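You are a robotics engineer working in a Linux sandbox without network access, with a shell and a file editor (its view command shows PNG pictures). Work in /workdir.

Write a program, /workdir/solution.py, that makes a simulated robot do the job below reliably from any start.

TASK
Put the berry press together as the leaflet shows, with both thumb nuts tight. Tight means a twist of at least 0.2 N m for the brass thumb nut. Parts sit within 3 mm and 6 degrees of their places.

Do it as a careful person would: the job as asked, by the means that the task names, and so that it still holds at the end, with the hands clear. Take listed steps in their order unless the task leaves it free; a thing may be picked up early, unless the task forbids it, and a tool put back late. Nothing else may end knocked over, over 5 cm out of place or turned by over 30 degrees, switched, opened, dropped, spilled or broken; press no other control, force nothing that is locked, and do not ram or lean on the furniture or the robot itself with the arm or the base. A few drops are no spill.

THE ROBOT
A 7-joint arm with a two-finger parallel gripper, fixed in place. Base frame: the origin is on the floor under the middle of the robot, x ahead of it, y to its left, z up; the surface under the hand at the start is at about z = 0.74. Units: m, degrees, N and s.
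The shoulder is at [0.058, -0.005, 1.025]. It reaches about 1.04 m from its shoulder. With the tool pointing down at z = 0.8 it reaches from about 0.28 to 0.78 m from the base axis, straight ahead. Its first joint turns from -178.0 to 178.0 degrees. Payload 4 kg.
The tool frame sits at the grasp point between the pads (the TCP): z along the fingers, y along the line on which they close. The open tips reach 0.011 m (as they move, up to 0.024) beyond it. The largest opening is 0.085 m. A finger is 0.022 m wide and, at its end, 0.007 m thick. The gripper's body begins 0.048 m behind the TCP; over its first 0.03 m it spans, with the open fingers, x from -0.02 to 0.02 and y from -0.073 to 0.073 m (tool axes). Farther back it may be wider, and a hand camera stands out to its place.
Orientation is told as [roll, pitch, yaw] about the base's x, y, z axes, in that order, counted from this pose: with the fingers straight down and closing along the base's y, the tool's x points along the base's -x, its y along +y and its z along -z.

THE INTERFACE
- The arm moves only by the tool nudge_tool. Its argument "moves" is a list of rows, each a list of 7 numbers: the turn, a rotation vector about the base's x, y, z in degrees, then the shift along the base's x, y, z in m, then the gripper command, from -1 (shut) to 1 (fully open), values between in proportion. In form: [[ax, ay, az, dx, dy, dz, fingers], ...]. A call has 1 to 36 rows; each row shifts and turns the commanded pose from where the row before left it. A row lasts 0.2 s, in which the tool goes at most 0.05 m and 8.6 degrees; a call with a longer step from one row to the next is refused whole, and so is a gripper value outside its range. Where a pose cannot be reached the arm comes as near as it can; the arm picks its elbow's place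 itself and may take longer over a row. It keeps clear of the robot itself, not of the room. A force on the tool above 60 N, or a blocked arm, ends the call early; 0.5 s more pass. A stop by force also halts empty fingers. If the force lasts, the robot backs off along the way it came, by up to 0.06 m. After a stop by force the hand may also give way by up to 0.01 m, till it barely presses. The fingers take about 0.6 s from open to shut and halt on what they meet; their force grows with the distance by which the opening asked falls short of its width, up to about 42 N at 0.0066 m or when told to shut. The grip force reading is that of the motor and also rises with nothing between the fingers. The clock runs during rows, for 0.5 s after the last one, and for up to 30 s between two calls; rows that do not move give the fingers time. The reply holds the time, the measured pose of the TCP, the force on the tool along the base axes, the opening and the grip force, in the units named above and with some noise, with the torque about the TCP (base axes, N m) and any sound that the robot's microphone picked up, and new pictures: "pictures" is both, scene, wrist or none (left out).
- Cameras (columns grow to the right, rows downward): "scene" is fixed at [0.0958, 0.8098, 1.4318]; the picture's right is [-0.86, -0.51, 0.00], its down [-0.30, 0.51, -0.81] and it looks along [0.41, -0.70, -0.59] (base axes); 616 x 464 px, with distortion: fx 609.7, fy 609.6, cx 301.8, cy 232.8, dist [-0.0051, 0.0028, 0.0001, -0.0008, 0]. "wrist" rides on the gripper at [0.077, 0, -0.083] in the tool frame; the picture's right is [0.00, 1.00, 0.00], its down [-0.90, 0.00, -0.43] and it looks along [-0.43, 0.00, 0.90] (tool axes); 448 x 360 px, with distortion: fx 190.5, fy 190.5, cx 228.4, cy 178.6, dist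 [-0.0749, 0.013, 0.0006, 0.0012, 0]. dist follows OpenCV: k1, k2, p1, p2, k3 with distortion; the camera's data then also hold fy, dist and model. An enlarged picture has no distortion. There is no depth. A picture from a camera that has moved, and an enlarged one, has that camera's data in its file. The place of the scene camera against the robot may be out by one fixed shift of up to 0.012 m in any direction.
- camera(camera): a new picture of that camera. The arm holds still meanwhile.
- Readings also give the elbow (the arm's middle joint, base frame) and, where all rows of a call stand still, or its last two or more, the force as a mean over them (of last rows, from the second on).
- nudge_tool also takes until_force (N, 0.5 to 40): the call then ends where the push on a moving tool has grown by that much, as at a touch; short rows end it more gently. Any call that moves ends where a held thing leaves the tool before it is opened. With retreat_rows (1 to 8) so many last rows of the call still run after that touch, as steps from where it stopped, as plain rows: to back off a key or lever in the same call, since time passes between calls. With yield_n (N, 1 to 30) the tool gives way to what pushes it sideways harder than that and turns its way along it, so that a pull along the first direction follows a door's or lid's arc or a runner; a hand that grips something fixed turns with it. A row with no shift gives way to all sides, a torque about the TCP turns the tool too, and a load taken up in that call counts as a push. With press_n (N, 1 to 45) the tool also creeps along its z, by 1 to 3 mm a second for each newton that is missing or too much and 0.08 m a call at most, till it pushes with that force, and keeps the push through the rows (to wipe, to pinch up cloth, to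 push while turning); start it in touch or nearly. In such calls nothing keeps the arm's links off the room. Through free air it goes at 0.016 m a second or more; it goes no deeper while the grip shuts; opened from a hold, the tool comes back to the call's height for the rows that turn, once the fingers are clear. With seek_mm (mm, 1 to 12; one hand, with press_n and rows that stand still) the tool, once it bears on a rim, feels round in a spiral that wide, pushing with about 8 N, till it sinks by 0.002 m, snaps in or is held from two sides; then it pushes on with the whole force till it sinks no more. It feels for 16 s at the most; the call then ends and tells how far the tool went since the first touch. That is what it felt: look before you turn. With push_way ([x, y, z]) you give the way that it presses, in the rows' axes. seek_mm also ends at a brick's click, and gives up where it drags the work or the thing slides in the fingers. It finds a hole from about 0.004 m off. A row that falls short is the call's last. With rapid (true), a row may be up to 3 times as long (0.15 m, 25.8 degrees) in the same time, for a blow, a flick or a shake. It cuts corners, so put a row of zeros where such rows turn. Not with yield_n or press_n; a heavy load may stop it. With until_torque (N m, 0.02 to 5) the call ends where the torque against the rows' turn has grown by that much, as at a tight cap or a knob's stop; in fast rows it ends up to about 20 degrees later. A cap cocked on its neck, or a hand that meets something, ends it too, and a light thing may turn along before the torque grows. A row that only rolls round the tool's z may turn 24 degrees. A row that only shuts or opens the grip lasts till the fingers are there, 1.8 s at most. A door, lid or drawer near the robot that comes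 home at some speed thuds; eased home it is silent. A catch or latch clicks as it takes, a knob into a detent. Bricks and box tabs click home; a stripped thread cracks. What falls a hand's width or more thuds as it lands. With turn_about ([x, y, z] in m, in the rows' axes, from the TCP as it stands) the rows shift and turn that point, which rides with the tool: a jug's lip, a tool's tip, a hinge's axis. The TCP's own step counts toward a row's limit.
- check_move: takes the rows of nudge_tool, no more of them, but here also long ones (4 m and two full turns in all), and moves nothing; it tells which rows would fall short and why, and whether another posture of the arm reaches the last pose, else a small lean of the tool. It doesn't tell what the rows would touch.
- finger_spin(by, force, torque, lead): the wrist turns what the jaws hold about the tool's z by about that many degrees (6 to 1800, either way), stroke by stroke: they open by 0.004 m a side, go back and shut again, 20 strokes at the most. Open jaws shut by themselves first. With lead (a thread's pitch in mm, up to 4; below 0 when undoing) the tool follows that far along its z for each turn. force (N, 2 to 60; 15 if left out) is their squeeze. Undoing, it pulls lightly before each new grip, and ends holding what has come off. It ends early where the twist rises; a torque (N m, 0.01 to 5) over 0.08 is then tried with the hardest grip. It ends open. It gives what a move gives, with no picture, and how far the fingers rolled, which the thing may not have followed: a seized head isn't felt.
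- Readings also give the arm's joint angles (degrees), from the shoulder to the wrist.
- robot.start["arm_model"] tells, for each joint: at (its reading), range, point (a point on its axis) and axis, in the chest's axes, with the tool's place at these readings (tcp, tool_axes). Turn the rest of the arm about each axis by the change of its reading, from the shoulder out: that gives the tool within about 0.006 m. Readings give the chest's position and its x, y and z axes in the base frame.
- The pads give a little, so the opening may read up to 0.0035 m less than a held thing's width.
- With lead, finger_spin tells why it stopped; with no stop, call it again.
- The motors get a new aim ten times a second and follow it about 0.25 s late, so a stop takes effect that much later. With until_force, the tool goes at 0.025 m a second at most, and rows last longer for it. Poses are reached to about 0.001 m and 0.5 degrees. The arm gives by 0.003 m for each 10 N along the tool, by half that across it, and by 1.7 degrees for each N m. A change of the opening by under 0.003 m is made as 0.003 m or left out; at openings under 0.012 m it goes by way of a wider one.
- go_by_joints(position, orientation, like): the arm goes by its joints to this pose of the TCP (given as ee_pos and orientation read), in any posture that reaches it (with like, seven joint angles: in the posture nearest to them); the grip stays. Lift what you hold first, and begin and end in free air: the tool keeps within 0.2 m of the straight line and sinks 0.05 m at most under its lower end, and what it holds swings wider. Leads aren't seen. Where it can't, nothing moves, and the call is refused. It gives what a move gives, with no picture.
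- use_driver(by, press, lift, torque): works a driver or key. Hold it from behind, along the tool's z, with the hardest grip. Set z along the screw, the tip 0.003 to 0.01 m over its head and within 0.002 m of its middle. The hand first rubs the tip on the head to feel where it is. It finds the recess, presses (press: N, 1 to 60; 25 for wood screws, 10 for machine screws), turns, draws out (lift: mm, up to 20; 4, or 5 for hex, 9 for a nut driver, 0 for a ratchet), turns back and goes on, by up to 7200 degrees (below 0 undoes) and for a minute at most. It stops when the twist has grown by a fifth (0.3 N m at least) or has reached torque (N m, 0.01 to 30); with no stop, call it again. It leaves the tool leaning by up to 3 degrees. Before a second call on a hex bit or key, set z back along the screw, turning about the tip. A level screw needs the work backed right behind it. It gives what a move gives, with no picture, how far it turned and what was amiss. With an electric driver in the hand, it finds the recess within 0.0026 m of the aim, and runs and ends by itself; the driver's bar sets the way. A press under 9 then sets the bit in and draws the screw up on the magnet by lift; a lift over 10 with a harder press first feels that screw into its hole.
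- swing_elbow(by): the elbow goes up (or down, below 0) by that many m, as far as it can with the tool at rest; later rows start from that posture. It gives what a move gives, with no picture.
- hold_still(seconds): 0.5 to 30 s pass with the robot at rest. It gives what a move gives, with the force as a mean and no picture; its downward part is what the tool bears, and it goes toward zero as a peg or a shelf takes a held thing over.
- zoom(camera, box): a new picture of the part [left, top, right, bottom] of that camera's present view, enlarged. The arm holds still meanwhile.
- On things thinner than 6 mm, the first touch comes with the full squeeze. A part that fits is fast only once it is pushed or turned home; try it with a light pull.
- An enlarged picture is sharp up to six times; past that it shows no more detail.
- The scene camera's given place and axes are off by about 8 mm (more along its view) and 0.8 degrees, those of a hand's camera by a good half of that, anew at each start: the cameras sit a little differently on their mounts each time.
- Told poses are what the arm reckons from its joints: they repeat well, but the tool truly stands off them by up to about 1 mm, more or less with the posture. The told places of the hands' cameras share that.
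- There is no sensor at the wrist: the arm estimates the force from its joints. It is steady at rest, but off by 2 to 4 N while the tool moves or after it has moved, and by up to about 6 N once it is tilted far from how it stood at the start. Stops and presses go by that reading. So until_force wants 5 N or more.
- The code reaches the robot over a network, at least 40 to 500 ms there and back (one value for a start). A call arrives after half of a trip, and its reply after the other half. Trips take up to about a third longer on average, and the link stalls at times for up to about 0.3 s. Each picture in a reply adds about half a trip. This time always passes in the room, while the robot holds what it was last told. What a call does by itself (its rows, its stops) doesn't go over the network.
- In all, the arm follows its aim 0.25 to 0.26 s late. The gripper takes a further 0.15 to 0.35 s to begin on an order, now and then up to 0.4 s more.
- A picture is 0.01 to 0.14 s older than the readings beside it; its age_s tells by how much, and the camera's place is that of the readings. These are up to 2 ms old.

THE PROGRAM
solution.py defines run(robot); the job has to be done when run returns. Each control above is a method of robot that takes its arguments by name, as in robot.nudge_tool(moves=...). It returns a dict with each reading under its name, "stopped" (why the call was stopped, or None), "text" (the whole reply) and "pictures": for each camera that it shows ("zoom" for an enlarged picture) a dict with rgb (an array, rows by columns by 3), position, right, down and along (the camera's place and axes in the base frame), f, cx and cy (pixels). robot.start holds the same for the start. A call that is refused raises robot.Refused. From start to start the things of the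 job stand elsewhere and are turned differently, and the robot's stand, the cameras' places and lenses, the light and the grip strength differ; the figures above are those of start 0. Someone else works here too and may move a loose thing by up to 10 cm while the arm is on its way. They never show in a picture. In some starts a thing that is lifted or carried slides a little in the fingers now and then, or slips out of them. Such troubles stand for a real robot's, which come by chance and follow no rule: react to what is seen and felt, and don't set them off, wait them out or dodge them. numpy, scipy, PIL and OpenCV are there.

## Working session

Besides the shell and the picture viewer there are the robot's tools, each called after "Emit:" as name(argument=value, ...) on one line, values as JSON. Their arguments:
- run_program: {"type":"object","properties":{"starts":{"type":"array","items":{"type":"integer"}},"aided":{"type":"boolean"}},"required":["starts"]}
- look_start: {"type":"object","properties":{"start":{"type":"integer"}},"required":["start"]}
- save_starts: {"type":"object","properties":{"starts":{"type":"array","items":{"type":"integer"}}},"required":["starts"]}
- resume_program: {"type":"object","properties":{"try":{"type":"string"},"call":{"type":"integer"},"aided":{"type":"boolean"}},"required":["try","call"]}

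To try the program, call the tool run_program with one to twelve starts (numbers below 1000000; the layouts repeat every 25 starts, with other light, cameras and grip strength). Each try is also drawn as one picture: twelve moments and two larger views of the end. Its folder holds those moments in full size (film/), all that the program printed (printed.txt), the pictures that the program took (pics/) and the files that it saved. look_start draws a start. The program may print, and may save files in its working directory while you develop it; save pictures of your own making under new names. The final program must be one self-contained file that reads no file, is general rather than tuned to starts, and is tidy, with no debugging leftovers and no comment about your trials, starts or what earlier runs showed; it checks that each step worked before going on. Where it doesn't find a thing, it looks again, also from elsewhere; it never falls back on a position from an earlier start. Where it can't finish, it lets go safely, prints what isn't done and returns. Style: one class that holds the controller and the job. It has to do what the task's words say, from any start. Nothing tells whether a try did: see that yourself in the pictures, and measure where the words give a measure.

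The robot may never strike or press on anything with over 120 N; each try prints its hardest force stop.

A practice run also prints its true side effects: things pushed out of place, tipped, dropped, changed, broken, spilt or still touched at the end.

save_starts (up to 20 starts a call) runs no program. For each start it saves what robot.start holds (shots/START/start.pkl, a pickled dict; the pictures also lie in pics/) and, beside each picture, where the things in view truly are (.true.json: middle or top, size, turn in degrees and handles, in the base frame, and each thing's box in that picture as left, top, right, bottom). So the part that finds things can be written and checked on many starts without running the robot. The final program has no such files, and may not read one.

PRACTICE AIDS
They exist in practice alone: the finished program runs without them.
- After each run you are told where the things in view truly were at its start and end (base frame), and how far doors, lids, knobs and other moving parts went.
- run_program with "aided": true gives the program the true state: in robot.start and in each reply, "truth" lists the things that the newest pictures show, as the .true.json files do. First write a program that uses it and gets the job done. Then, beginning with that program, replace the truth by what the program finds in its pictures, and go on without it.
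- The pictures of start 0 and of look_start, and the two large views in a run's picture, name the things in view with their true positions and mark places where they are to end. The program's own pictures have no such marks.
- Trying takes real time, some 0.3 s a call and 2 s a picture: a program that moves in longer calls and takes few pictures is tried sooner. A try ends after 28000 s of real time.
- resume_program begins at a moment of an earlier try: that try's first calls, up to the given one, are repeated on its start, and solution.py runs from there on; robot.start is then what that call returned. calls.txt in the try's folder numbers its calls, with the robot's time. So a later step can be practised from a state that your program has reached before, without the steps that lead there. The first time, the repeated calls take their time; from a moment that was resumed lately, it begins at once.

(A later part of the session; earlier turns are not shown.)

```bash
cd /workdir; cat src/a_geom.py src/b_parts.py src/b_zkinds.py
```

```text
"""Puts the berry press together: eight staves, the hoop, the plunger, the crossbar and two thumb nuts.

Every part has a simple solid model. Parts are found by their colours in pictures of the wrist camera
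and measured by fitting the model's outline to the edges there. The same models serve to choose grips
and ways that touch nothing else. Lengths are in m and angles in degrees, unless said otherwise.
"""

import functools
import itertools
from types import SimpleNamespace as Record

import cv2
import numpy as np
from scipy.optimize import least_squares
from scipy.spatial import cKDTree
from scipy.spatial.transform import Rotation

MM = 0.001
UP = np.array([0.0, 0.0, 1.0])
TOOL_DOWN = np.diag([-1.0, 1.0, -1.0])

TABLE_HEIGHT = 0.74
TABLE_DOUBT = 0.001
FULL_OPENING = 0.085
RELEASE_GAP = 0.004             # between each finger and a thing that is let go
REACH_RESERVE = 0.005           # kept from the stretched arm's length
ROLLS = (0, -8, 8, -15, 15)     # leans across the closing line that the pads can square up
CELL = 0.003                    # of the grid on which things are sought
ROD = 0.092                     # from the pan's middle to each tie rod
NUT_LEAD = 1.25                 # mm a turn
TIGHT = 0.215                   # N m that a nut must bear
MOST_STEPS = 80
MOST_SETBACKS = 6               # while no further part is fitted


# ---------------------------------------------------------------- poses (4 x 4 matrices)

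def rot(vector):
    """Rotation matrix of a rotation vector in radians."""
    return cv2.Rodrigues(np.array(vector, float))[0]


def rotvec(matrix):
    return Rotation.from_matrix(matrix).as_rotvec()


def pose(position=(0, 0, 0), axes=None):
    out = np.eye(4)
    out[:3, 3] = position
    if axes is not None:
        out[:3, :3] = axes
    return out


def shift(x=0.0, y=0.0, z=0.0):
    return pose((x, y, z))


def turn(x=0.0, y=0.0, z=0.0):
    """Pose that turns by a rotation vector in degrees."""
    return pose(axes=rot(np.radians([x, y, z])))


def inverse(frame):
    return pose(-frame[:3, :3].T @ frame[:3, 3], frame[:3, :3].T)


def apply(frame, points):
    return np.asarray(points, float) @ frame[:3, :3].T + frame[:3, 3]


def nudged(frame, step):
    """The frame moved by six numbers (m, radians) along and about its own axes."""
    return frame @ pose(step[:3], rot(step[3:]))


def between(a, b, part):
    """The pose this part of the way from a to b."""
    step = inverse(a) @ b
    return nudged(a, part * np.r_[step[:3, 3], rotvec(step[:3, :3])])


def heading(vector):
    """Direction of a vector as seen from above."""
    return np.degrees(np.arctan2(vector[..., 1], vector[..., 0]))


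def wrap(angle, period=360.0):
    """The angle brought within half a period of zero."""
    return (angle + period / 2) % period - period / 2


def lean(frame):
    """Angle in degrees between the frame's z and the vertical."""
    return np.degrees(np.arccos(np.clip(frame[..., 2, 2], -1, 1)))


def levelled(frame, height):
    """The frame stood upright at this height."""
    return shift(*frame[:2, 3], height) @ turn(z=heading(frame[:, 0]))


def apart(a, b):
    """Distance (m) and angle (degrees) between two poses."""
    return (np.linalg.norm(a[:3, 3] - b[:3, 3]),
            np.degrees(np.linalg.norm(rotvec(a[:3, :3].T @ b[:3, :3]))))


def unit(vectors):
    return vectors / (np.linalg.norm(vectors, axis=-1, keepdims=True) + 1e-12)


# ---------------------------------------------------------------- shapes (built in mm, kept in m)

def ring(radius, sides=24, phase=0.5):
    """Corners of a regular polygon."""
    angle = (np.arange(sides) + phase) * 2 * np.pi / sides
    return radius * np.c_[np.cos(angle), np.sin(angle)]


def octagon(apothem):
    return ring(apothem / np.cos(np.pi / 8), 8)


def rectangle(length, width):
    return np.array([[1, 1], [-1, 1], [-1, -1], [1, -1]]) * [length / 2, width / 2]


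def prism(outline, low, high, top=None, at=None, drawn="bst"):
    """Convex solid between two outlines; drawn names its visible edges: bottom, sides, top."""
    n = len(outline)
    corners = np.r_[np.c_[outline, np.full(n, low)],
                    np.c_[outline if top is None else top, np.full(n, high)]] * MM
    at = np.eye(4) if at is None else at
    corners = apply(at, corners)
    i = np.arange(n)
    j = (i + 1) % n
    side = unit(np.cross(corners[j] - corners[i], corners[i + n] - corners[i]))
    normals = np.r_[side, [-at[:3, 2], at[:3, 2]]]
    offsets = (normals * corners[np.r_[i, 0, n]]).sum(1)
    kinds = {"b": (i, j, i, i * 0 + n), "s": (i, i + n, (i - 1) % n, i),
             "t": (i + n, j + n, i, i * 0 + n + 1)}
    edges = [np.stack([corners[a], corners[b], normals[c], normals[d]], 1)
             for a, b, c, d in (kinds[kind] for kind in drawn)]
    return Record(corners=corners, planes=np.c_[normals, offsets],
                  edges=np.concatenate(edges) if edges else np.zeros((0, 4, 3)))


def marking(outline, height, at=None, closed=True):
    """A line on an upper face, such as the rim of a hole."""
    at = np.eye(4) if at is None else at
    points = apply(at, np.c_[outline, np.full(len(outline), height)] * MM)
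    up = np.tile(at[:3, 2], (len(points), 1))
    edges = np.stack([points, np.roll(points, -1, 0), up, up], 1)
    return Record(corners=points, planes=None, edges=edges if closed else edges[:-1])


def moved(part, frame):
    """A solid or marking put in another place."""
    planes = None
    if part.planes is not None:
        normals = part.planes[:, :3] @ frame[:3, :3].T
        planes = np.c_[normals, part.planes[:, 3] + normals @ frame[:3, 3]]
    edges = np.concatenate([apply(frame, part.edges[:, :2]), part.edges[:, 2:] @ frame[:3, :3].T], 1)
    return Record(corners=apply(frame, part.corners), planes=planes, edges=edges)


def skin(solid):
    """Points a few millimetres apart all over a solid."""
    spacing = max(4 * MM, np.ptp(solid.corners, axis=0).max() / 45)

    def sweep(a, b):
        count = int(np.linalg.norm(b - a, axis=-1).max() / spacing) + 2
        return np.linspace(a, b, count).reshape(-1, 3)

    ends = np.stack(np.split(solid.corners, 2), 1)
    rims = sweep(ends, np.roll(ends, 1, 0)).reshape(-1, 2, 3)
    points = np.r_[sweep(rims[:, 0], rims[:, 1]), sweep(rims, rims * 0 + rims.mean(0))]
    return points[np.unique(np.round(points / spacing * 1.5), axis=0, return_index=True)[1]]


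def shape(parts):
    """Joins solids and markings into one thing that can be drawn, hide others and be hit."""
    solids = [part for part in parts if part.planes is not None]
    edges = np.concatenate([part.edges for part in parts])
    fold = (edges[:, 2] * edges[:, 3]).sum(1)
    corners = np.concatenate([part.corners for part in parts])
    middle = (corners.min(0) + corners.max(0)) / 2
    return Record(parts=parts, solids=solids, edges=edges, crease=(fold < 0.87) | (fold > 0.99999),
                  planes=np.concatenate([solid.planes for solid in solids]),
                  first=np.cumsum([0] + [len(solid.planes) for solid in solids[:-1]]),
                  corners=corners, middle=middle, low=corners.min(0), high=corners.max(0), skin=None,
                  radius=np.linalg.norm(corners - middle, axis=1).max())


def hidden(eye, points, body, frame, margin=0.15 * MM):
    """Which points the body at that frame hides from the eye; a margin below 0 swells the body."""
    back = inverse(frame)
    eye, rays = apply(back, eye), apply(back, points) - apply(back, eye)
    nearest = np.clip(rays @ (body.middle - eye) / (rays ** 2).sum(1), 0, 1)
    near = np.linalg.norm(eye + rays * nearest[:, None] - body.middle, axis=1) < body.radius + 0.005
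    out = np.zeros(len(points), bool)
    if near.any():
        speed = rays[near] @ body.planes[:, :3].T
        speed[np.abs(speed) < 1e-12] = 1e-12
        when = (body.planes[:, 3] - margin - body.planes[:, :3] @ eye) / speed
        enters = np.maximum.reduceat(np.where(speed < 0, when, 0), body.first, axis=1)
        leaves = np.minimum.reduceat(np.where(speed > 0, when, 1), body.first, axis=1)
        out[near] = (np.maximum(enters, 0) < np.minimum(leaves, 1)).any(1)
    return out


def distance_to(points, body, frame):
    """A lower bound of each point's distance from the body; below 0 inside it."""
    local = apply(inverse(frame), points)
    gaps = local @ body.planes[:, :3].T - body.planes[:, 3]
    return np.maximum.reduceat(gaps, body.first, axis=1).min(1)




def surface(body, frame):
    """Points all over the body at that frame."""
    if body.skin is None:
        body.skin = np.concatenate([skin(solid) for solid in body.solids])
    return apply(frame, body.skin)


def clearance(body, frame, points, most=0.03):
    """How near the body comes to any of the points."""
    local = apply(inverse(frame), points)
    near = ((local > body.low - most) & (local < body.high + most)).all(1)
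    return distance_to(points[near], body, frame).min(initial=most)


def lowest(body, frame):
    """Height of the body's lowest corner at that frame."""
    return apply(frame, body.corners)[:, 2].min()


def girth(body, frame):
    """How far the body reaches sideways from its middle."""
    return np.hypot(*(apply(frame, body.corners) - apply(frame, body.middle))[:, :2].T).max()
# ---------------------------------------------------------------- the hand, in the tool frame

LENS = pose([0.077, 0.0, -0.083],
            np.array([[0, 1, 0], [-0.9021, 0, -0.4316], [-0.4316, 0, 0.9021]]).T)


def tip_length(opening):
    """How far the finger tips reach beyond the TCP at this opening."""
    return np.sqrt(0.0575 ** 2 - (opening / 2 - 0.0057) ** 2) - 0.033


@functools.lru_cache(maxsize=None)
def hand_shape(millimetres, whole=True):
    """The hand at an opening: all of it, or only what its own camera can see."""
    half, tip = millimetres / 2, tip_length(millimetres * MM) / MM
    parts = [prism(ring(41, 12), -150, -85), prism(rectangle(44, 76), -100, -48 if whole else -54)]
    if whole:
        parts += [prism(ring(48, 12), -330, -150), prism(rectangle(24, 38) - [50, 0], -128, -72),
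                  prism(rectangle(62, 40) + [70, 0], -122, -72),
                  prism(rectangle(55, 96) + [57, 0], -185, -125)]
    pad = rectangle(7.5, 38) + [half + 3.75, tip - 19]
    back = np.array([[half + 7, tip - 5], [half + 7, tip - 46], [half + 15, tip - 46], [half + 13.5, tip - 8]])
    inner = np.array([[half, tip - 38], [3, -80], [25, -85], [half + 18, tip - 46], [half + 14, tip - 38]])
    outer = np.array([[half + 14, tip - 38], [25, -98], [min(half + 52, 70), -98],
                      [min(half + 54, 73), -72], [half + 32, tip - 44]])
    for side in (90, -90):
        at = turn(z=side) @ turn(x=90)
        parts += [prism(pad, -11, 11, at=at), prism(back, -9, 9, at=at),
                  prism(inner, -19.5, 19.5, at=at), prism(outer, -14, 14, at=at)]
    return shape(parts)


def hand(opening):
    return hand_shape(round(opening / MM))


# ---------------------------------------------------------------- the things, each standing on z = 0

LEAFLET_FACE = turn(x=62)


def pan_shape():
    """x runs through the rods. The spout may be on either side, so it is there twice, undrawn."""
    parts = [prism(ring(82, 48), 0, 25, drawn="st"), marking(ring(78.9, 48), 25),
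             prism(octagon(65), 25, 38, drawn="st"), marking(octagon(44.6), 38)]
    holes = np.concatenate([[[0, 0]]] + [ring(12 * k, 6 * k, 0) for k in (1, 2, 3)])
    parts += [marking(ring(1.9, 10) + hole, 38) for hole in holes]
    pocket = np.array([[47, 17.2], [61.3, 17.2], [61.3, -17.2], [47, -17.2]])
    parts += [marking(pocket, 38, turn(z=angle), closed=False) for angle in range(0, 360, 45)]
    for side in (0, 180):
        at = turn(z=side) @ shift(ROD)
        parts += [prism(rectangle(25.4, 28), 0, 19.5, at=at), prism(ring(7), 19.5, 145.7, at=at),
                  prism(ring(4), 145.7, 166, at=at, drawn="s"),
                  prism(ring(4), 166, 168.8, ring(2.6), at=at, drawn="st"),
                  prism(rectangle(22, 22) + [0, 90], 0, 22, at=turn(z=side), drawn="")]
    return shape(parts)


def stave_shape():
    body, tongue = rectangle(34, 14), rectangle(32, 6)
    return shape([prism(rectangle(32, 12), 0, 2, body, drawn="b"), prism(body, 2, 82),
                  prism(tongue, 82, 94, drawn="bs"), prism(tongue, 94, 100, rectangle(28, 2), drawn="st")])


def hoop_shape():
    """The lugs lie on y."""
    outer, inner = octagon(59.9), octagon(57.5)
    parts = [prism(np.array([outer[k - 1], outer[k], inner[k], inner[k - 1]]), 0, 16, drawn="")
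             for k in range(8)]
    parts += [marking(edge, height) for edge in (outer, inner) for height in (0, 16)]
    lug = np.array([[6, 1.9], [6, 14.2], [4.2, 16], [-4.2, 16], [-6, 14.2], [-6, 1.9], [-4.2, 0.1], [4.2, 0.1]])
    for side in (0, 180):
        at = turn(z=side) @ turn(x=90)
        parts += [prism(lug, 59.9, 80.2, at=at, drawn="st"),
                  prism(lug, 80.2, 82, np.clip(lug, [-4.2, 1.9], [4.2, 14.2]), at=at, drawn="st")]
    return shape(parts)


def plunger_shape():
    return shape([prism(ring(43.6, 48), 0, 11.6), prism(ring(11), 11.6, 92, drawn="bs"),
                  prism(ring(11.4), 92, 100.8)])


def crossbar_shape():
    parts = [prism(rectangle(157.6, 25), 0, 13.6), prism(ring(12), 13.6, 22),
             prism(ring(6), 22, 44, drawn="s"), prism(ring(9), 44, 58),
             prism(ring(4), -43.3, 43.3, at=shift(z=0.052) @ turn(y=90))]
    for side in (-1, 1):
        at = shift(side * ROD)
        parts += [prism(ring(13.95), 0, 14, at=at), marking(ring(4.45), 14, at)]
    return shape(parts)


def nut_shape():
    """A knurled disc on a collar; the bore is countersunk on the collar's side."""
    return shape([prism(ring(13.5), 3.7, 14.5), marking(ring(4.3), 14.5),
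                  prism(ring(10.2), 0, 3.7, drawn="bs"), marking(ring(5.15), 0, turn(x=180))])


def stand_shape():
    parts = [prism(rectangle(208, 88), 0, 12, drawn="t")]
    for y in (-30, 30):
        parts.append(prism(rectangle(199, 25.5) + [0, y], 12, 24.5))
        parts += [marking(rectangle(35.5, 15.5) + [x, y], 24.5) for x in (-75, -25, 25, 75)]
    return shape(parts)


def leaflet_shape():
    """A board that leans back towards y from its lower edge, and the prop behind it."""
    prop = np.array([[8, 0], [195, 0], [142, 255]])
    return shape([prism(rectangle(421, 297) + [0, 148.5], -2, 0, at=LEAFLET_FACE),
                  prism(prop, -205, 205, at=turn(z=90) @ turn(x=90), drawn="")])

# ---------------------------------------------------------------- how each thing looks, is held and is fitted

def lattice(xs, ys, zs):
    """All points with these coordinates, which are given in mm."""
    return np.array(list(itertools.product(xs, ys, zs))) * MM


def circle(radius, count, height):
    """Points on a level circle that is given in mm."""
    return np.c_[ring(radius, count), np.full(count, height)] * MM


def on_leaflet(*spots):
    """Points of the leaflet's face, given in mm from the middle of its lower edge."""
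    return apply(LEAFLET_FACE, np.c_[spots, np.zeros(len(spots))] * MM)


def site(at, across, width, sideways, heights, cost=0.0, tipped=0):
    """A place to grip: its point, the closing line's angle from y, the width there and the face touched.

    All of these are given for the thing as it is once tipped about its x by so many degrees.
    """
    frame = turn(x=-tipped) @ shift(*np.array(at) * MM) @ turn(z=across) @ pose(axes=TOOL_DOWN)
    face = lattice(np.arange(-sideways, sideways + 1, 2), [0], at[2] - np.arange(heights[0], heights[1] + 1, 2))
    return Record(frame=frame, width=width * MM, face=face, cost=cost)


def make_kind(name, body, period, materials, probes, lying=(), leaning=(), overturned=(), raised=(), flips=(),
              sites=(), **fitting):
    """A kind of thing.

    period: the turn about z after which it looks the same. probes: (material, weight, points in or
    around it). lying, leaning, overturned: its other attitudes, on its side, against something and
    on its head. raised: heights on the stand. fitting: its seats in the pan's frame, how far above
    one it first touches (mouth) and is clear of everything (clear), the push for it and the steepest
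    hand for it. Of the result, rests holds groups of frames to set it down in, the best group first.
    """
    def resting(attitudes, heights):
        return [shift(*-apply(at, body.middle)[:2], height * MM - lowest(body, at)) @ at
                for at in attitudes for height in heights]

    level = [np.eye(4), *lying]
    stances = [np.eye(4)] + resting(level, (0, *raised))[1:]
    rests = [group for group in (stances[:1], resting(lying, [0]), resting(overturned, [0])) if group]
    return Record(name=name, body=body, period=period, materials=materials, probes=probes, stances=stances,
                  awkward=resting(level + list(leaning), (0, 13, 26, 38)), rests=rests, flips=flips, sites=sites,
                  grips=None, **fitting)


PAN = make_kind(
    "pan", pan_shape(), 180, ["paint", "brass", "steel"],
    [("paint", 0.5, circle(72, 12, 25)), ("paint", 0.2, lattice((-98, 98), (-9, 9), [14])),
     ("paint", -0.3, circle(100, 10, 12))])
LEAFLET = make_kind(
    "leaflet", leaflet_shape(), 360, ["paint", "brass", "steel", "wood", "oak"],
    [("paint", 0.45, on_leaflet((20, 42), (50, 25), (72, 34), (121, 70), (177, 73), (52, 103), (-150, 87))),
     ("any", 0.3, on_leaflet((-200, 4), (-150, 25), (-50, 25), (50, 60), (150, 50), (150, 85), (200, 4))),
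     ("any", -0.25, np.r_[lattice((-200, -100, 0, 100, 200), [-12], [0]), lattice((-222, 222), (0, 15), [0])])])
STAND = make_kind(
    "stand", stand_shape(), 180, ["wood", "steel", "brass"],
    [("wood", 0.6, lattice((-95, -50, 0, 50, 95), (-37, 0, 37), [14])),
     ("wood", -0.4, np.r_[lattice((-85, -30, 30, 85), (-54, 54), [12]), lattice((-114, 114), (-30, 0, 30), [12])])])
STAVE = make_kind(
    "stave", stave_shape(), 180, ["oak", "brass", "steel"],
    [("oak", 0.6, lattice((-11, 11), [0], (14, 32, 52, 72, 88))),
     ("oak", -0.4, np.r_[lattice((-24, 24), [0], (25, 75)), lattice((-9, 9), (-14, 14), (25, 75)),
                         lattice([0], [0], (-8, 108))])],
    lying=[turn(x=90), turn(y=90)], raised=(12, 24.5), flips=[turn(y=180)],
    leaning=[turn(**{axis: angle}) for axis in "xy" for angle in (15, 30, 45, 60, 75)],
    sites=[site((0, 0, z), across, width, sideways, (3, 81), cost + abs(z - 72) / 60)
           for z in (72, 56, 40) for across, width, sideways, cost in ((0, 14, 16, 0), (90, 34, 6, 0.2))],
    seats=[turn(z=angle) @ shift(0.053, 0, 0.014) @ turn(z=90) for angle in range(0, 360, 45)],
    mouth=0.024, clear=0.112, push=14, steepest=31)
HOOP = make_kind(
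    "hoop", hoop_shape(), 180, ["steel", "brass"],
    [("steel", 0.4, circle(59, 16, 7)), ("any", 0.2, lattice([0], (-76, -68, 68, 76), [8])),
     ("any", -0.2, circle(42, 8, 6)), ("any", -0.2, circle(74, 8, 6))],
    leaning=[turn(z=-angle) @ turn(x=slope) @ turn(z=angle) for slope in (10, 20, 32) for angle in range(0, 180, 45)],
    sites=[site((0, y, 8), 90, 12, 6, (2, 14), abs(y) / 20 - 3.7) for y in (-78, -75, 75, 78)]
    + [site((*ring(58.7, 8, 0)[k], 8), 45 * k + 90, 2.4, 16, (0, 16), 4) for k in (0, 1, 3, 4, 5, 7)],
    seats=[shift(z=0.096)], mouth=0.018, clear=0.045, push=14, steepest=31)
PLUNGER = make_kind(
    "plunger", plunger_shape(), 15, ["wood", "oak", "steel", "brass"],
    [("wood", 0.35, circle(35, 10, 8)), ("wood", 0.2, lattice([0], [0], (35, 55, 75))),
     ("wood", -0.3, circle(52, 10, 6)), ("wood", -0.15, circle(22, 6, 70))],
    lying=[turn(x=110)], leaning=[turn(x=angle) for angle in (12, 25, 40, 90)],
    sites=[site((0, 0, z), across, 22.6, 0, (20, 100), (88 - z) / 30)
           for z in (88, 60) for across in range(0, 180, 30)],
    seats=[shift(z=0.038)], mouth=0.076, clear=0.1, push=12, steepest=31)
CROSSBAR = make_kind(
    "crossbar", crossbar_shape(), 180, ["paint", "steel", "brass"],
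    [("paint", 0.6, lattice((-98, -78, -58, -25, 25, 58, 78, 98), (-6, 6), [8])),
     ("paint", -0.4, np.r_[lattice((-90, -30, 30, 90), (-22, 22), [6]), lattice((-115, 115), [0], [6])])],
    lying=[turn(x=90)], leaning=[turn(y=slope) @ turn(x=roll) for slope in (-20, -10, 10, 20) for roll in (0, 90)],
    sites=[site((0, 0, 8), 0, 25, 20, (0, 14)), site((0, 0, 17), 0, 25, 4, (0, 22), 1),
           site((0, 0, 33), 90, 12, 0, (23, 43), 5), site((0, 0, 26), 90, 24, 0, (14, 22), 6)]
    + [site((x, -6.8, 0), 0, 13.6, 12, (-12, 12), 2, tipped=90) for x in (-25, 25)],
    seats=[shift(z=0.146)], mouth=0.023, clear=0.045, push=14, steepest=31)
NUT = make_kind(
    "nut", nut_shape(), 15, ["brass", "oak", "steel"],
    [("brass", 0.6, circle(9, 6, 10)), ("any", -0.4, circle(21, 8, 6))],
    lying=[turn(x=90)], leaning=[turn(x=angle) for angle in (25, 55)], overturned=[turn(x=180)], raised=(12,),
    flips=[turn(x=180)],
    sites=[site((0, 0, z), across, 27, 0, (4, 14), cost)  # the low ones serve to tip it back from upside down
           for z, cost in ((9, 0), (2.2, 1), (0, 1)) for across in range(0, 180, 30)],
    seats=[shift(x, 0, 0.16) for x in (-ROD, ROD)], mouth=0.01, clear=0.035, push=10, steepest=3)
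PARTS = (STAVE, HOOP, PLUNGER, CROSSBAR, NUT)


def grips_of(kind):
    """Ways to hold a thing: the tool in its frame once it holds it (holds) and as it closes (takes).

    The two differ where the hand leans across its closing line and the pads square the thing up.
    """
    if kind.grips is None:
        rolls = np.array([turn(x=roll) for roll in ROLLS])
        takes, widths, sizes, costs = [], [], [], []
        for place, pitch, side in itertools.product(kind.sites, range(-180, 180, 15), (0, 180)):
            attitude = turn(y=pitch) @ turn(z=side)
            x, _, z = apply(inverse(attitude), place.face).T
            for slide, depth in itertools.product((0, -7 * MM, 7 * MM) if pitch % 90 else (0,),
                                                  np.array([16, 10, 5.5, 2, -2, -5]) * MM):
                touched = place.face[(abs(x - slide) < 0.0111) & (z < depth) & (z > depth - 0.038)]
                size = np.sqrt(touched.var(0).sum()) if len(touched) > 2 else 0
                if size > 1.5 * MM:
                    takes.append(place.frame @ attitude @ rolls @ shift(slide, 0, depth - tip_length(place.width)))
                    widths.append(place.width)
                    sizes.append(size)
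                    unseen = apply(inverse(takes[-1][0]), kind.body.middle)[0] < -0.045
                    costs.append(place.cost + 6 * MM / size + abs(slide) / 0.02 + 1.2 * unseen)
        kind.grips = Record(takes=np.array(takes), holds=np.array(takes)[:, 0], widths=widths,
                            firm=np.array(sizes) > 3 * MM,
                            costs=np.array(costs)[:, None] + np.abs(ROLLS) / 2)
    return kind.grips


def lean_cost(angle):
    """How unwelcome it is that the hand leans by so many degrees."""
    return angle / 30 + (angle / 35) ** 2
```

```bash
cd /workdir; cat src/e_arm.py src/f_survey.py src/g_plan.py
```

```text
class BerryPress:
    """Drives the arm and puts the press together. A step that goes wrong raises RuntimeError."""

    def __init__(self, robot):
        self.robot = robot
        model = robot.start["arm_model"]
        points = np.array(model["point"])
        self.shoulder = np.array(robot.start["chest position"]) + [*points[0, :2], points[1, 2]]
        self.links = np.linalg.norm(np.diff([points[1], points[3], points[5], model["tcp"]], axis=0), axis=1)
        self.note(robot.start)
        self.aim = self.tool
        self.opening = FULL_OPENING
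        self.wrist_camera = make_view(robot.start["pictures"]["wrist"])
        scene = make_view(robot.start["pictures"]["scene"])
        self.azimuth = heading(unproject(scene, scene.centre, TABLE_HEIGHT) - self.shoulder)
        self.lens_error = None
        self.table = TABLE_HEIGHT
        self.table_top = None
        self.press = None
        self.things = []
        self.load = None
        self.places_used, self.grips_tried = [], []
        self.seats = [Record(kind=kind, frame=frame, filled=False) for kind in PARTS for frame in kind.seats]

    # ------------------------------------------------------------ the arm

    def note(self, reply):
        """Keeps the readings of a reply."""
        self.reply = reply
        self.tool = pose(reply["ee_pos"], Rotation.from_euler(
            "xyz", reply["orientation"], degrees=True).as_matrix() @ TOOL_DOWN)
        self.width = reply["grip_width"]
        return reply

    def wrist(self, tool):
        """The wrist's centre as seen from the shoulder."""
        return tool[:3, 3] - self.links[2] * tool[:3, 2] - self.shoulder

    def overreach(self, tool):
        """By how much a pose lies too far from the shoulder."""
        return np.linalg.norm(self.wrist(tool)) - (self.links[0] + self.links[1] - REACH_RESERVE)

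    def posture(self, tool):
        """The joint angles for a tool pose with the elbow up."""
        wrist, (upper, fore, _) = self.wrist(tool), self.links
        span = np.linalg.norm(wrist)
        bend = np.arccos(np.clip((span ** 2 - upper ** 2 - fore ** 2) / (2 * upper * fore), -1, 1))
        slope = np.arccos(wrist[2] / span) - np.arctan2(fore * np.sin(bend), upper + fore * np.cos(bend))
        swing = np.arctan2(wrist[1], wrist[0])
        axes = (rot([0, 0, swing]) @ rot([0, slope + bend, 0])).T @ tool[:3, :3]
        return np.degrees([swing, slope, 0, bend, -np.arctan2(axes[1, 2], axes[0, 2]),
                           np.arccos(np.clip(axes[2, 2], -1, 1)), np.arctan2(axes[2, 1], axes[2, 0])])

    def reachable(self, tool):
        """Whether the arm can take a pose with some room left in each joint."""
        if self.overreach(tool) > 1e-6:
            return False
        joints = self.posture(tool)
        return joints[3] < 138 and abs(joints[4]) < 100 and 12 < joints[5] < 112 and abs(joints[6]) < 162

    def drawn_in(self, tool):
        """The pose, brought towards the robot as far as it lies out of reach."""
        wrist = self.wrist(tool)
        limit = self.links[0] + self.links[1] - REACH_RESERVE
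        excess = np.hypot(*wrist[:2]) - np.sqrt(max(limit ** 2 - wrist[2] ** 2, 0))
        return shift(*(-max(excess, 0) * unit(wrist[:2]))) @ tool

    def polar(self, tool):
        """A pose as azimuth, radius, height, the hand's twist and its lean to the left and inwards."""
        offset = tool[:3, 3] - self.shoulder
        axes = turn(z=-heading(offset))[:3, :3] @ tool[:3, :3]
        tilt = unit(np.cross(-UP, axes[:, 2])) * (180 - lean(tool))
        last_joint = self.posture(tool)[6]
        twist = last_joint + wrap(heading(turn(*-tilt)[:3, :3] @ axes[:, 0]) - last_joint)
        return np.array([heading(offset), np.hypot(*offset[:2]), tool[2, 3], twist, *tilt[:2]])

    def from_polar(self, azimuth, radius, height, twist=0.0, leftward=0.0, inward=0.0):
        """The pose for these; with no twist the camera is on the far side of the hand."""
        return (shift(*self.shoulder[:2], height) @ turn(z=azimuth) @ shift(radius)
                @ turn(leftward, inward) @ turn(z=180 + twist) @ pose(axes=TOOL_DOWN))

    def move(self, *goals, speed=0.2, still=0, **options):
        """Straight lines through the goals. Returns whether an until_ option or the arm's reach ended it early."""
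        fingers = 2 * self.opening / FULL_OPENING - 1
        rows = []
        for goal in goals:
            distance, angle = apart(self.aim, goal)
            count = int(max(1, np.ceil(distance / (0.2 * speed)), np.ceil(angle / 8.4)))
            step = np.r_[np.degrees(rotvec(goal[:3, :3] @ self.aim[:3, :3].T)), goal[:3, 3] - self.aim[:3, 3]]
            rows += [[*(step / count).tolist(), fingers]] * count
            self.aim = goal
        rows += [[0.0] * 6 + [fingers]] * still
        for first in range(0, len(rows), 36):
            reply = self.note(self.robot.nudge_tool(moves=rows[first:first + 36], **options))
            ended = bool(reply["stopped"]) or "out of reach" in reply["text"]
            if ended:
                self.aim = self.tool
            if self.load and self.width < self.load.width / 2:
                name, self.load = self.load.kind.name, None
                raise RuntimeError(f"the {name} slipped out of the fingers")
            if reply["stopped"] and not options:
                raise RuntimeError(f"the arm was stopped: {reply['stopped']}")
            if ended:
                return True
        return False

    def correct(self, *goals, **options):
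        """Moves by what the measured pose lacks, which takes out the arm's steady error."""
        self.aim = self.tool
        return self.move(*goals, **options)

    def jump(self, goal):
        """Goes by the joints, ending with the elbow up."""
        angles = Rotation.from_matrix(goal[:3, :3] @ TOOL_DOWN).as_euler("xyz", degrees=True)
        self.note(self.robot.go_by_joints(position=goal[:3, 3].tolist(), orientation=angles.tolist(),
                                          like=self.posture(goal).tolist()))
        self.aim = self.tool if self.reply["stopped"] else goal

    def grip(self, opening):
        """Sets the fingers; 0 holds with the full force."""
        self.opening = float(np.clip(opening, 0, FULL_OPENING))
        self.move(still=1)

    def fly(self, goal):
        """Goes to the goal, with the wrist less bent on the way if the arm falls short."""
        for most_bend in (110, 103, 96):
            self.move(*self.route(goal, most_bend), speed=0.16 if self.load else 0.24, still=1)
            distance, angle = apart(self.tool, goal)
            if distance < 0.01 and angle < 5:
                return
        raise RuntimeError("the arm does not get where it should")

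    def route(self, goal, most_bend):
        """A way round the base and never under anything: low for a load, high for an empty hand."""
        points = self.obstacles()
        start, end = self.polar(self.aim), self.polar(goal)
        last_joint = self.reply["joint angles"][6]
        start[3] = last_joint + wrap(start[3] - last_joint)
        distance = apart(self.aim, goal)[0]
        stride = 0.027 if self.load else 0.042
        floor = min(start[2], end[2]) if self.load or distance < 0.05 else self.table + 0.22
        if self.load:  # it may swivel in the fingers, so its far end gets more room
            length = np.linalg.norm(apply(self.load.frame, self.load.body.corners), axis=1).max()
            bodies = [(hand(self.width), np.eye(4), 0.015), (self.load.body, self.load.frame, 0.013 + 0.1 * length)]
        else:
            bodies = [(hand(opening), np.eye(4), 0.022) for opening in (self.width, self.opening)]

        def at(way, height):
            for part in np.arange(1, 0, -0.06):
                tool = self.drawn_in(self.from_polar(*way[:2], height, way[3], *part * way[4:]))
                if self.posture(tool)[5] < most_bend:
                    break
            return tool

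        def blocked(tool):
            return any(lowest(body, tool @ frame) < self.table + 0.012
                       or clearance(body, tool @ frame, points, 0.04) < margin for body, frame, margin in bodies)

        def least_height(way):
            levels = np.arange(floor, max(floor, self.table + 0.41) + MM, 0.012)[::-1]
            return next((level + 0.012 for level in levels if blocked(at(way, level))), floor)

        turning = max(abs(end[0] - start[0] + end[3] - start[3]), np.hypot(*(end - start)[4:]))
        ways = np.linspace(start, end, int(max(distance / stride, turning / 7.5)) + 2)
        heights = np.array([least_height(way) for way in ways])
        heights[[0, -1]] = np.maximum(heights[[0, -1]], [start[2], end[2]])
        heights = np.minimum(np.maximum.accumulate(heights), np.maximum.accumulate(heights[::-1])[::-1])
        path = []
        for k in range(len(ways) - 1):
            height = heights[k:k + 2].max()
            if not path or abs(path[-1][2, 3] - height) > MM:
                corner = at(ways[k], height)
                path += [corner] * (1 + (abs((path or [self.aim])[-1][2, 3] - height) > 0.02))
            path.append(at(ways[k + 1], height))
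        return [*path, path[-1], goal]

    # ------------------------------------------------------------ the camera

    def corrected(self, frame):
        """A told pose of the wrist camera with its mounting error taken out."""
        return frame if self.lens_error is None else nudged(frame, self.lens_error)

    def look(self, points=None):
        """A picture of the wrist camera, enlarged to the points if there are any."""
        if points is None:
            picture = self.robot.camera(camera="wrist")["pictures"]["wrist"]
        else:
            size = np.array(self.wrist_camera.rgb.shape[1::-1])
            pixels = np.clip(project(self.wrist_camera, points, self.corrected(self.tool @ LENS)), 0, size)
            half = size / 2 * np.clip(((np.ptp(pixels, axis=0) + 20) / size).max(), 1 / 5, 1)
            middle = np.clip((pixels.min(0) + pixels.max(0)) / 2, half, size - half)
            box = np.round(np.r_[middle - half, middle + half]).astype(int).tolist()
            picture = self.robot.zoom(camera="wrist", box=box)["pictures"]["zoom"]
        view = make_view(picture)
        view.tool, view.opening, view.frame = self.tool, round(self.width / MM), self.corrected(view.told)
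        return view

    def overview(self, azimuths):
        """Pictures from an outer and an inner arc high over the table."""
        views = []
        for radius, height, inward, order in ((0.69, 0.40, -8, 1), (0.41, 0.36, -30, -1)):
            for azimuth in azimuths[::order]:
                goal = self.from_polar(azimuth, radius, self.table + height, inward=inward) @ shift(*-LENS[:3, 3])
                if views:
                    self.move(goal, speed=0.24, still=1)
                else:
                    self.jump(goal)
                views.append(read_colours(self.look()))
        return views

    def calibrate_camera(self, views):
        """Learns how the wrist camera sits on its mount from pictures of the pan from many sides."""
        centre = self.press.frame[:3, 3]
        azimuth = heading(centre - self.shoulder)
        self.move(self.from_polar(azimuth, 0.45, self.table + 0.31, -100))
        close = []
        for twist, leftward, inward, offset in (
                (-140, 0, 0, (20, 50, 210)), (-60, 25, -5, (90, -40, 230)), (0, 0, -25, (-10, 0, 230)),
                (60, -25, -5, (90, 50, 230)), (140, 0, 0, (50, -50, 210))):
            axes = self.from_polar(azimuth, 0, 0, twist, leftward, inward)[:3, :3]
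            self.move(self.drawn_in(pose(centre + 0.038 * UP - axes @ offset * MM, axes)), still=1)
            close.append(self.look(centre + circle(72, 8, 38)))
        found = calibrate(close + views, self.press.body, self.press.frame)
        if found.count < 8 or np.abs(found.wobble).max() > 1.5 * MM:
            raise RuntimeError("the pictures of the pan do not agree")
        self.lens_error, self.press.frame, self.table = found.lens_error, found.frame, found.frame[2, 3]
        for view in views:
            view.frame = self.corrected(view.told)

    # ------------------------------------------------------------ where things are

    def survey(self, offset):
        """Finds everything anew, looking again from other places while something is missing."""
        self.opening = FULL_OPENING
        views = []
        for azimuths in (np.arange(-42, 43, 21), np.arange(-72, 73, 24), np.arange(-60, 61, 24)):
            views += self.overview(self.azimuth + offset + azimuths)
            centre = self.from_polar(self.azimuth, 0.55, self.table)[:3, 3]
            if not self.find_press(views, centre):
                continue
            if self.lens_error is None:
                self.calibrate_camera(views)
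            if self.find_things([read_colours(view) for view in views], np.r_[centre[:2], self.table]):
                break
        if self.lens_error is None:
            raise RuntimeError("the pan was not found")
        if self.table_top is None:
            corners = np.concatenate([apply(thing.frame, thing.body.corners) for thing in self.things])
            self.table_top = cv2.convexHull(corners[:, :2].astype(np.float32))

    def find_press(self, views, centre):
        """Finds the pan with whatever has been fitted to it."""
        before = self.press or make_thing(PAN, shift(*centre))
        frames = candidates(views, PAN, PAN.stances, centre)[:3] + [before.frame]
        frames = [frame if frame[:3, 0] @ before.frame[:3, 0] > 0 else frame @ turn(z=180) for frame in frames]
        best = max((polish(views, Record(kind=PAN, body=before.body, frame=frame), []) for frame in frames),
                   key=lambda found: found.score)
        if best.score < 0.3:
            return False
        self.things = [best] + [thing for thing in self.things if thing is not self.press]
        self.press = best
        return True

    def find_things(self, views, centre):
        """Finds all that is not yet fitted. Returns whether nothing is missing."""
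        def missing(kind):
            return sum(other is kind for other in wanted) - sum(thing.kind is kind for thing in self.things)

        account_for(views, make_thing(PAN, self.press.frame))
        for seat in self.seats:
            if seat.filled:
                account_for(views, make_thing(seat.kind, self.press.frame @ seat.frame))
        self.things = [self.press]
        wanted = [LEAFLET, STAND] + [seat.kind for seat in self.seats if not seat.filled]
        for awkward in (False, False, True):
            if awkward and missing(wanted[2]):
                self.things += self.search_seats(wanted[2])[:missing(wanted[2])]
            for kind in (LEAFLET, STAND, PLUNGER, CROSSBAR, HOOP, STAVE, NUT):
                if missing(kind) and (kind.sites or not awkward):
                    self.things += find(views, kind, missing(kind), self.things, centre, awkward)
        return len(self.things) == len(wanted) + 1

    def view_press(self):
        """Close pictures of the press from two sides."""
        azimuth, radius = self.polar(self.press.frame @ pose(axes=TOOL_DOWN))[:2]
        views = []
        for twist in (-60, 60):
            self.fly(self.drawn_in(self.from_polar(azimuth, radius, self.table + 0.3, twist) @ shift(-0.03)))
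            views.append(self.look(apply(self.press.frame, self.press.body.corners)))
        return views

    def search_seats(self, kind):
        """Things of a kind that sit in or on their seats without having been counted as fitted."""
        views = self.view_press()
        found = []
        for seat in self.seats:
            if seat.kind is kind and not seat.filled:
                frames = [self.press.frame @ seat.frame @ shift(z=part * kind.mouth) for part in (0, 0.5, 1)]
                found.append(max((refit(views, make_thing(kind, frame), self.things, 1.0, scale)
                                  for frame in frames for scale in (0.5, 1.5)), key=lambda seen: seen.score))
        return [seen for seen in sorted(found, key=lambda seen: -seen.score)
                if seen.score > 0.48 and not overlaps(seen, self.things[1:])]

    def check_table(self, apart_from):
        """Makes sure that the things in view are still where they were seen."""
        view = self.look()
        for thing in self.things:
            if thing is not apart_from:
                seen = refit([view], thing, self.things, scale=0.6)
                if seen.shown > 45 and seen.score < 0.22:
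                    raise RuntimeError(f"the {thing.kind.name} is no longer where it was")

    def sight_press(self, view, others):
        """Updates the press's place from a picture."""
        steady, pushed = (fit([view], self.press.body, levelled(self.press.frame, self.table),
                              spread(1.5, 1.5, 0.6, 0.05, 0.05, 0.7) * [scale, scale, 1, 1, 1, scale], others)
                          for scale in (1, 3))
        found = pushed if pushed.score > steady.score + 0.03 else steady
        if found.score < 0.39:
            raise RuntimeError("the pan is no longer where it was")
        self.press.frame = levelled(found.frame, found.frame[2, 3])

    def sight_load(self, view):
        """Updates how the load sits between the pads from a picture."""
        load = self.load
        guesses = [(load.frame, spread(2, 0.4, 1.5, 0.6, 2.5, 0.6)), (load.frame, spread(6, 0.4, 4.5, 0.6, 7.5, 0.6))]
        guesses += [(frame, spread(2, 1, 3, 2.5, 2.5, 1)) for frame in load.unsquared]
        steady, *others = (fit([view], load.body, view.tool @ frame, doubt, self.things, view.tool @ shift(z=0.012))
                           for frame, doubt in guesses)
        found = max([steady] + [other for other in others if other.score > steady.score + 0.01],
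                    key=lambda result: result.score)
        if found.score < 0.4:
            raise RuntimeError(f"the {load.kind.name} cannot be made out in the fingers")
        load.frame, load.unsquared = inverse(view.tool) @ found.frame, []

    def obstacles(self, apart_from=None):
        """Points all over the things on the table."""
        return np.concatenate([np.zeros((0, 3))] + [surface(thing.body, thing.frame)
                                                    for thing in self.things if thing is not apart_from])

    # ------------------------------------------------------------ choosing grips and places

    def twist_cost(self, tools):
        """How unwelcome it is that the last joint is so far from its middle."""
        return (wrap(heading(tools[..., :3, 0]) - heading(tools[..., :3, 3] - self.shoulder)) / 130) ** 2

    def standoff(self, body, hold):
        """The step back along the tool that takes the fingers well off a held thing."""
        local = surface(body, inverse(hold))
        return shift(z=min(local[abs(local[:, 0]) < 0.03, 2].min() - 0.045, -0.05))

    def hand_fits(self, opening, tools, points, margin):
        """Whether the hand keeps off the table and the points in all these poses."""
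        return all(lowest(hand(opening), tool) > self.table + min(margin, MM)
                   and clearance(hand(opening), tool, points, 0.01) > margin for tool in tools)

    def can_take(self, thing, grip, gap, points):
        """Whether the hand gets to a grip with this gap on either side of the thing."""
        tool = thing.frame @ grip.take
        if (not self.reachable(tool) or lowest(hand(grip.width), tool) < self.table + 2 * MM
                or clearance(hand(grip.width + 3 * MM), grip.hold, surface(thing.body, np.eye(4)), MM) < 0):
            return False
        back = self.standoff(thing.body, grip.hold)
        way = [tool @ shift(z=part * back[2, 3]) for part in (0, 0.3, 0.6, 1)]
        return self.reachable(way[-1]) and self.hand_fits(grip.width + 2 * gap, way, points, 0.65 * gap)

    def can_leave(self, kind, hold, width, goal, points, seating, margin=2 * MM):
        """Whether a thing held so can be lowered to the goal and let go there."""
        tool = goal @ hold
        mouth, clear = (kind.mouth, kind.clear) if seating else (0.0, 0.03)
        back = self.standoff(kind.body, hold)
        if not all(map(self.reachable, (tool, shift(z=mouth + 0.006) @ tool, self.drawn_in(shift(z=clear) @ tool),
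                                        self.drawn_in(tool @ back)))):
            return False
        way_out = [tool @ shift(z=part * back[2, 3]) for part in (0, 0.3, 0.6, 1)]
        way_in = [shift(z=height) @ tool for height in np.linspace(0, clear, 7)[1:]]
        bent = [self.drawn_in(step) @ inverse(hold) for step in way_in if self.overreach(step) > 0]
        return (self.hand_fits(width + 2 * RELEASE_GAP, way_out, points, margin)
                and self.hand_fits(width, map(self.drawn_in, way_in), points, margin)
                and all(clearance(kind.body, frame, points) > 0.75 * margin for frame in bent))

    def best_goal(self, kind, hold, width, goals, points, seating, margin=2 * MM):
        """The first of the goals, which come in order of liking, that suits a thing held so."""
        goals = np.array(goals)
        tools = goals @ hold
        for k in np.argsort(self.twist_cost(tools) + (0 if seating else np.linspace(0, 2, len(goals)))):
            if (180 - lean(tools[k]) < 62 and lowest(hand(width), tools[k]) > self.table + min(margin, MM)
                    and self.can_leave(kind, hold, width, goals[k], points, seating, margin)):
                return goals[k]
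        return None

    def plan(self, things, goals, seating):
        """The easiest way to take one of the things to one of the goals, or None."""
        kind = things[0].kind
        grips = grips_of(kind)
        at_goal = np.degrees(np.arccos(np.clip(-np.array(goals)[:, 2, :3] @ grips.holds[:, :3, 2].T, -1, 1))).min(0)
        suits = grips.firm & (at_goal < kind.steepest) if seating else at_goal < 61
        failures = sum((abs(grips.takes - tried) < [0.3, 0.3, 0.3, 0.012]).all((-2, -1)) for tried in self.grips_tried)
        costs = grips.costs + np.where(suits, lean_cost(at_goal), np.inf)[:, None] + 2 * np.maximum(failures - 1, 0)
        options = []
        for rank, thing in enumerate(things):
            sunk = max(self.table - lowest(thing.body, thing.frame), 0)  # a measuring error
            thing.frame = shift(z=sunk) @ thing.frame
            tools = thing.frame @ grips.takes
            total = costs + lean_cost(180 - lean(tools)) + self.twist_cost(tools) + 0.1 * rank
            usable = np.isfinite(total) & (lean(tools) > 118) & (abs(tools[..., 2, 1]) < 0.5)
            options += [(total[k, roll] + extra, rank, k, roll, gap) for k, roll in np.argwhere(usable)
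                        for gap, extra in ((0.009, 0), (0.005, 1.5))]
        points = [self.obstacles(thing) for thing in things]
        hopeless = set()
        for _, rank, k, roll, gap in sorted(options):
            grip = Record(take=grips.takes[k, roll], hold=grips.holds[k], width=grips.widths[k])
            if k not in hopeless and self.can_take(things[rank], grip, gap, points[rank]):
                goal = self.best_goal(kind, grip.hold, grip.width, goals, points[rank], seating)
                if goal is not None:
                    return Record(thing=things[rank], grip=grip, gap=gap, goal=goal)
                hopeless.add(k)
        return None

    def free_places(self, thing, stances):
        """Frames to set a thing down in on free table near it; lying, so that a leaning hand can stand it up."""
        def leaning(frame):
            return [shift(*frame[:3, 3]) @ turn(z=heading(-frame[:3, 2])) @ turn(y=-pitch) @ turn(z=180)
                    @ pose(axes=TOOL_DOWN) for pitch in (35, 55)]

        def cramped(frame):
            return any(clearance(hand(FULL_OPENING / 2), tool, points, MM) < 0 for tool in leaning(frame))

        kind, points = thing.kind, self.obstacles(thing)
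        spots = np.array([self.from_polar(self.azimuth + azimuth, radius, self.table)[:3, 3]
                          for azimuth in range(-60, 61, 3) for radius in np.arange(0.36, 0.63, 0.03)])
        room = (cKDTree(points[points[:, 2] < self.table + 0.12, :2]).query(spots[:, :2])[0]
                - max(girth(kind.body, stance) for stance in stances))
        inside = np.array([cv2.pointPolygonTest(self.table_top, spot[:2].tolist(), True) > 0.03 for spot in spots])
        usable = inside & (room > 0.025) & (np.linalg.norm(spots - self.press.frame[:3, 3], axis=1) > 0.2)
        cost = np.linalg.norm(spots - thing.frame[:3, 3], axis=1) + 8 * np.maximum(0.06 - room, 0)
        frames = [shift(*spot) @ turn(z=yaw) @ stance for spot in spots[usable][np.argsort(cost[usable])[:40:4]]
                  for stance in stances for yaw in range(0, 360, 30)]
        frames = [frame for frame in frames if not any(
            apart(frame, used)[0] < 0.06 and frame[:3, 2] @ used[:3, 2] > 0.6 for used in self.places_used)]
        if abs(wrap(lean(stances[0]), 180)) < 1:
            return frames
        frames = sorted((frame for frame in frames if all(map(self.reachable, leaning(frame)))), key=cramped)
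        return [frame @ turn(z=spin) for frame in frames for spin in range(0, 180, 2 * kind.period)]
```

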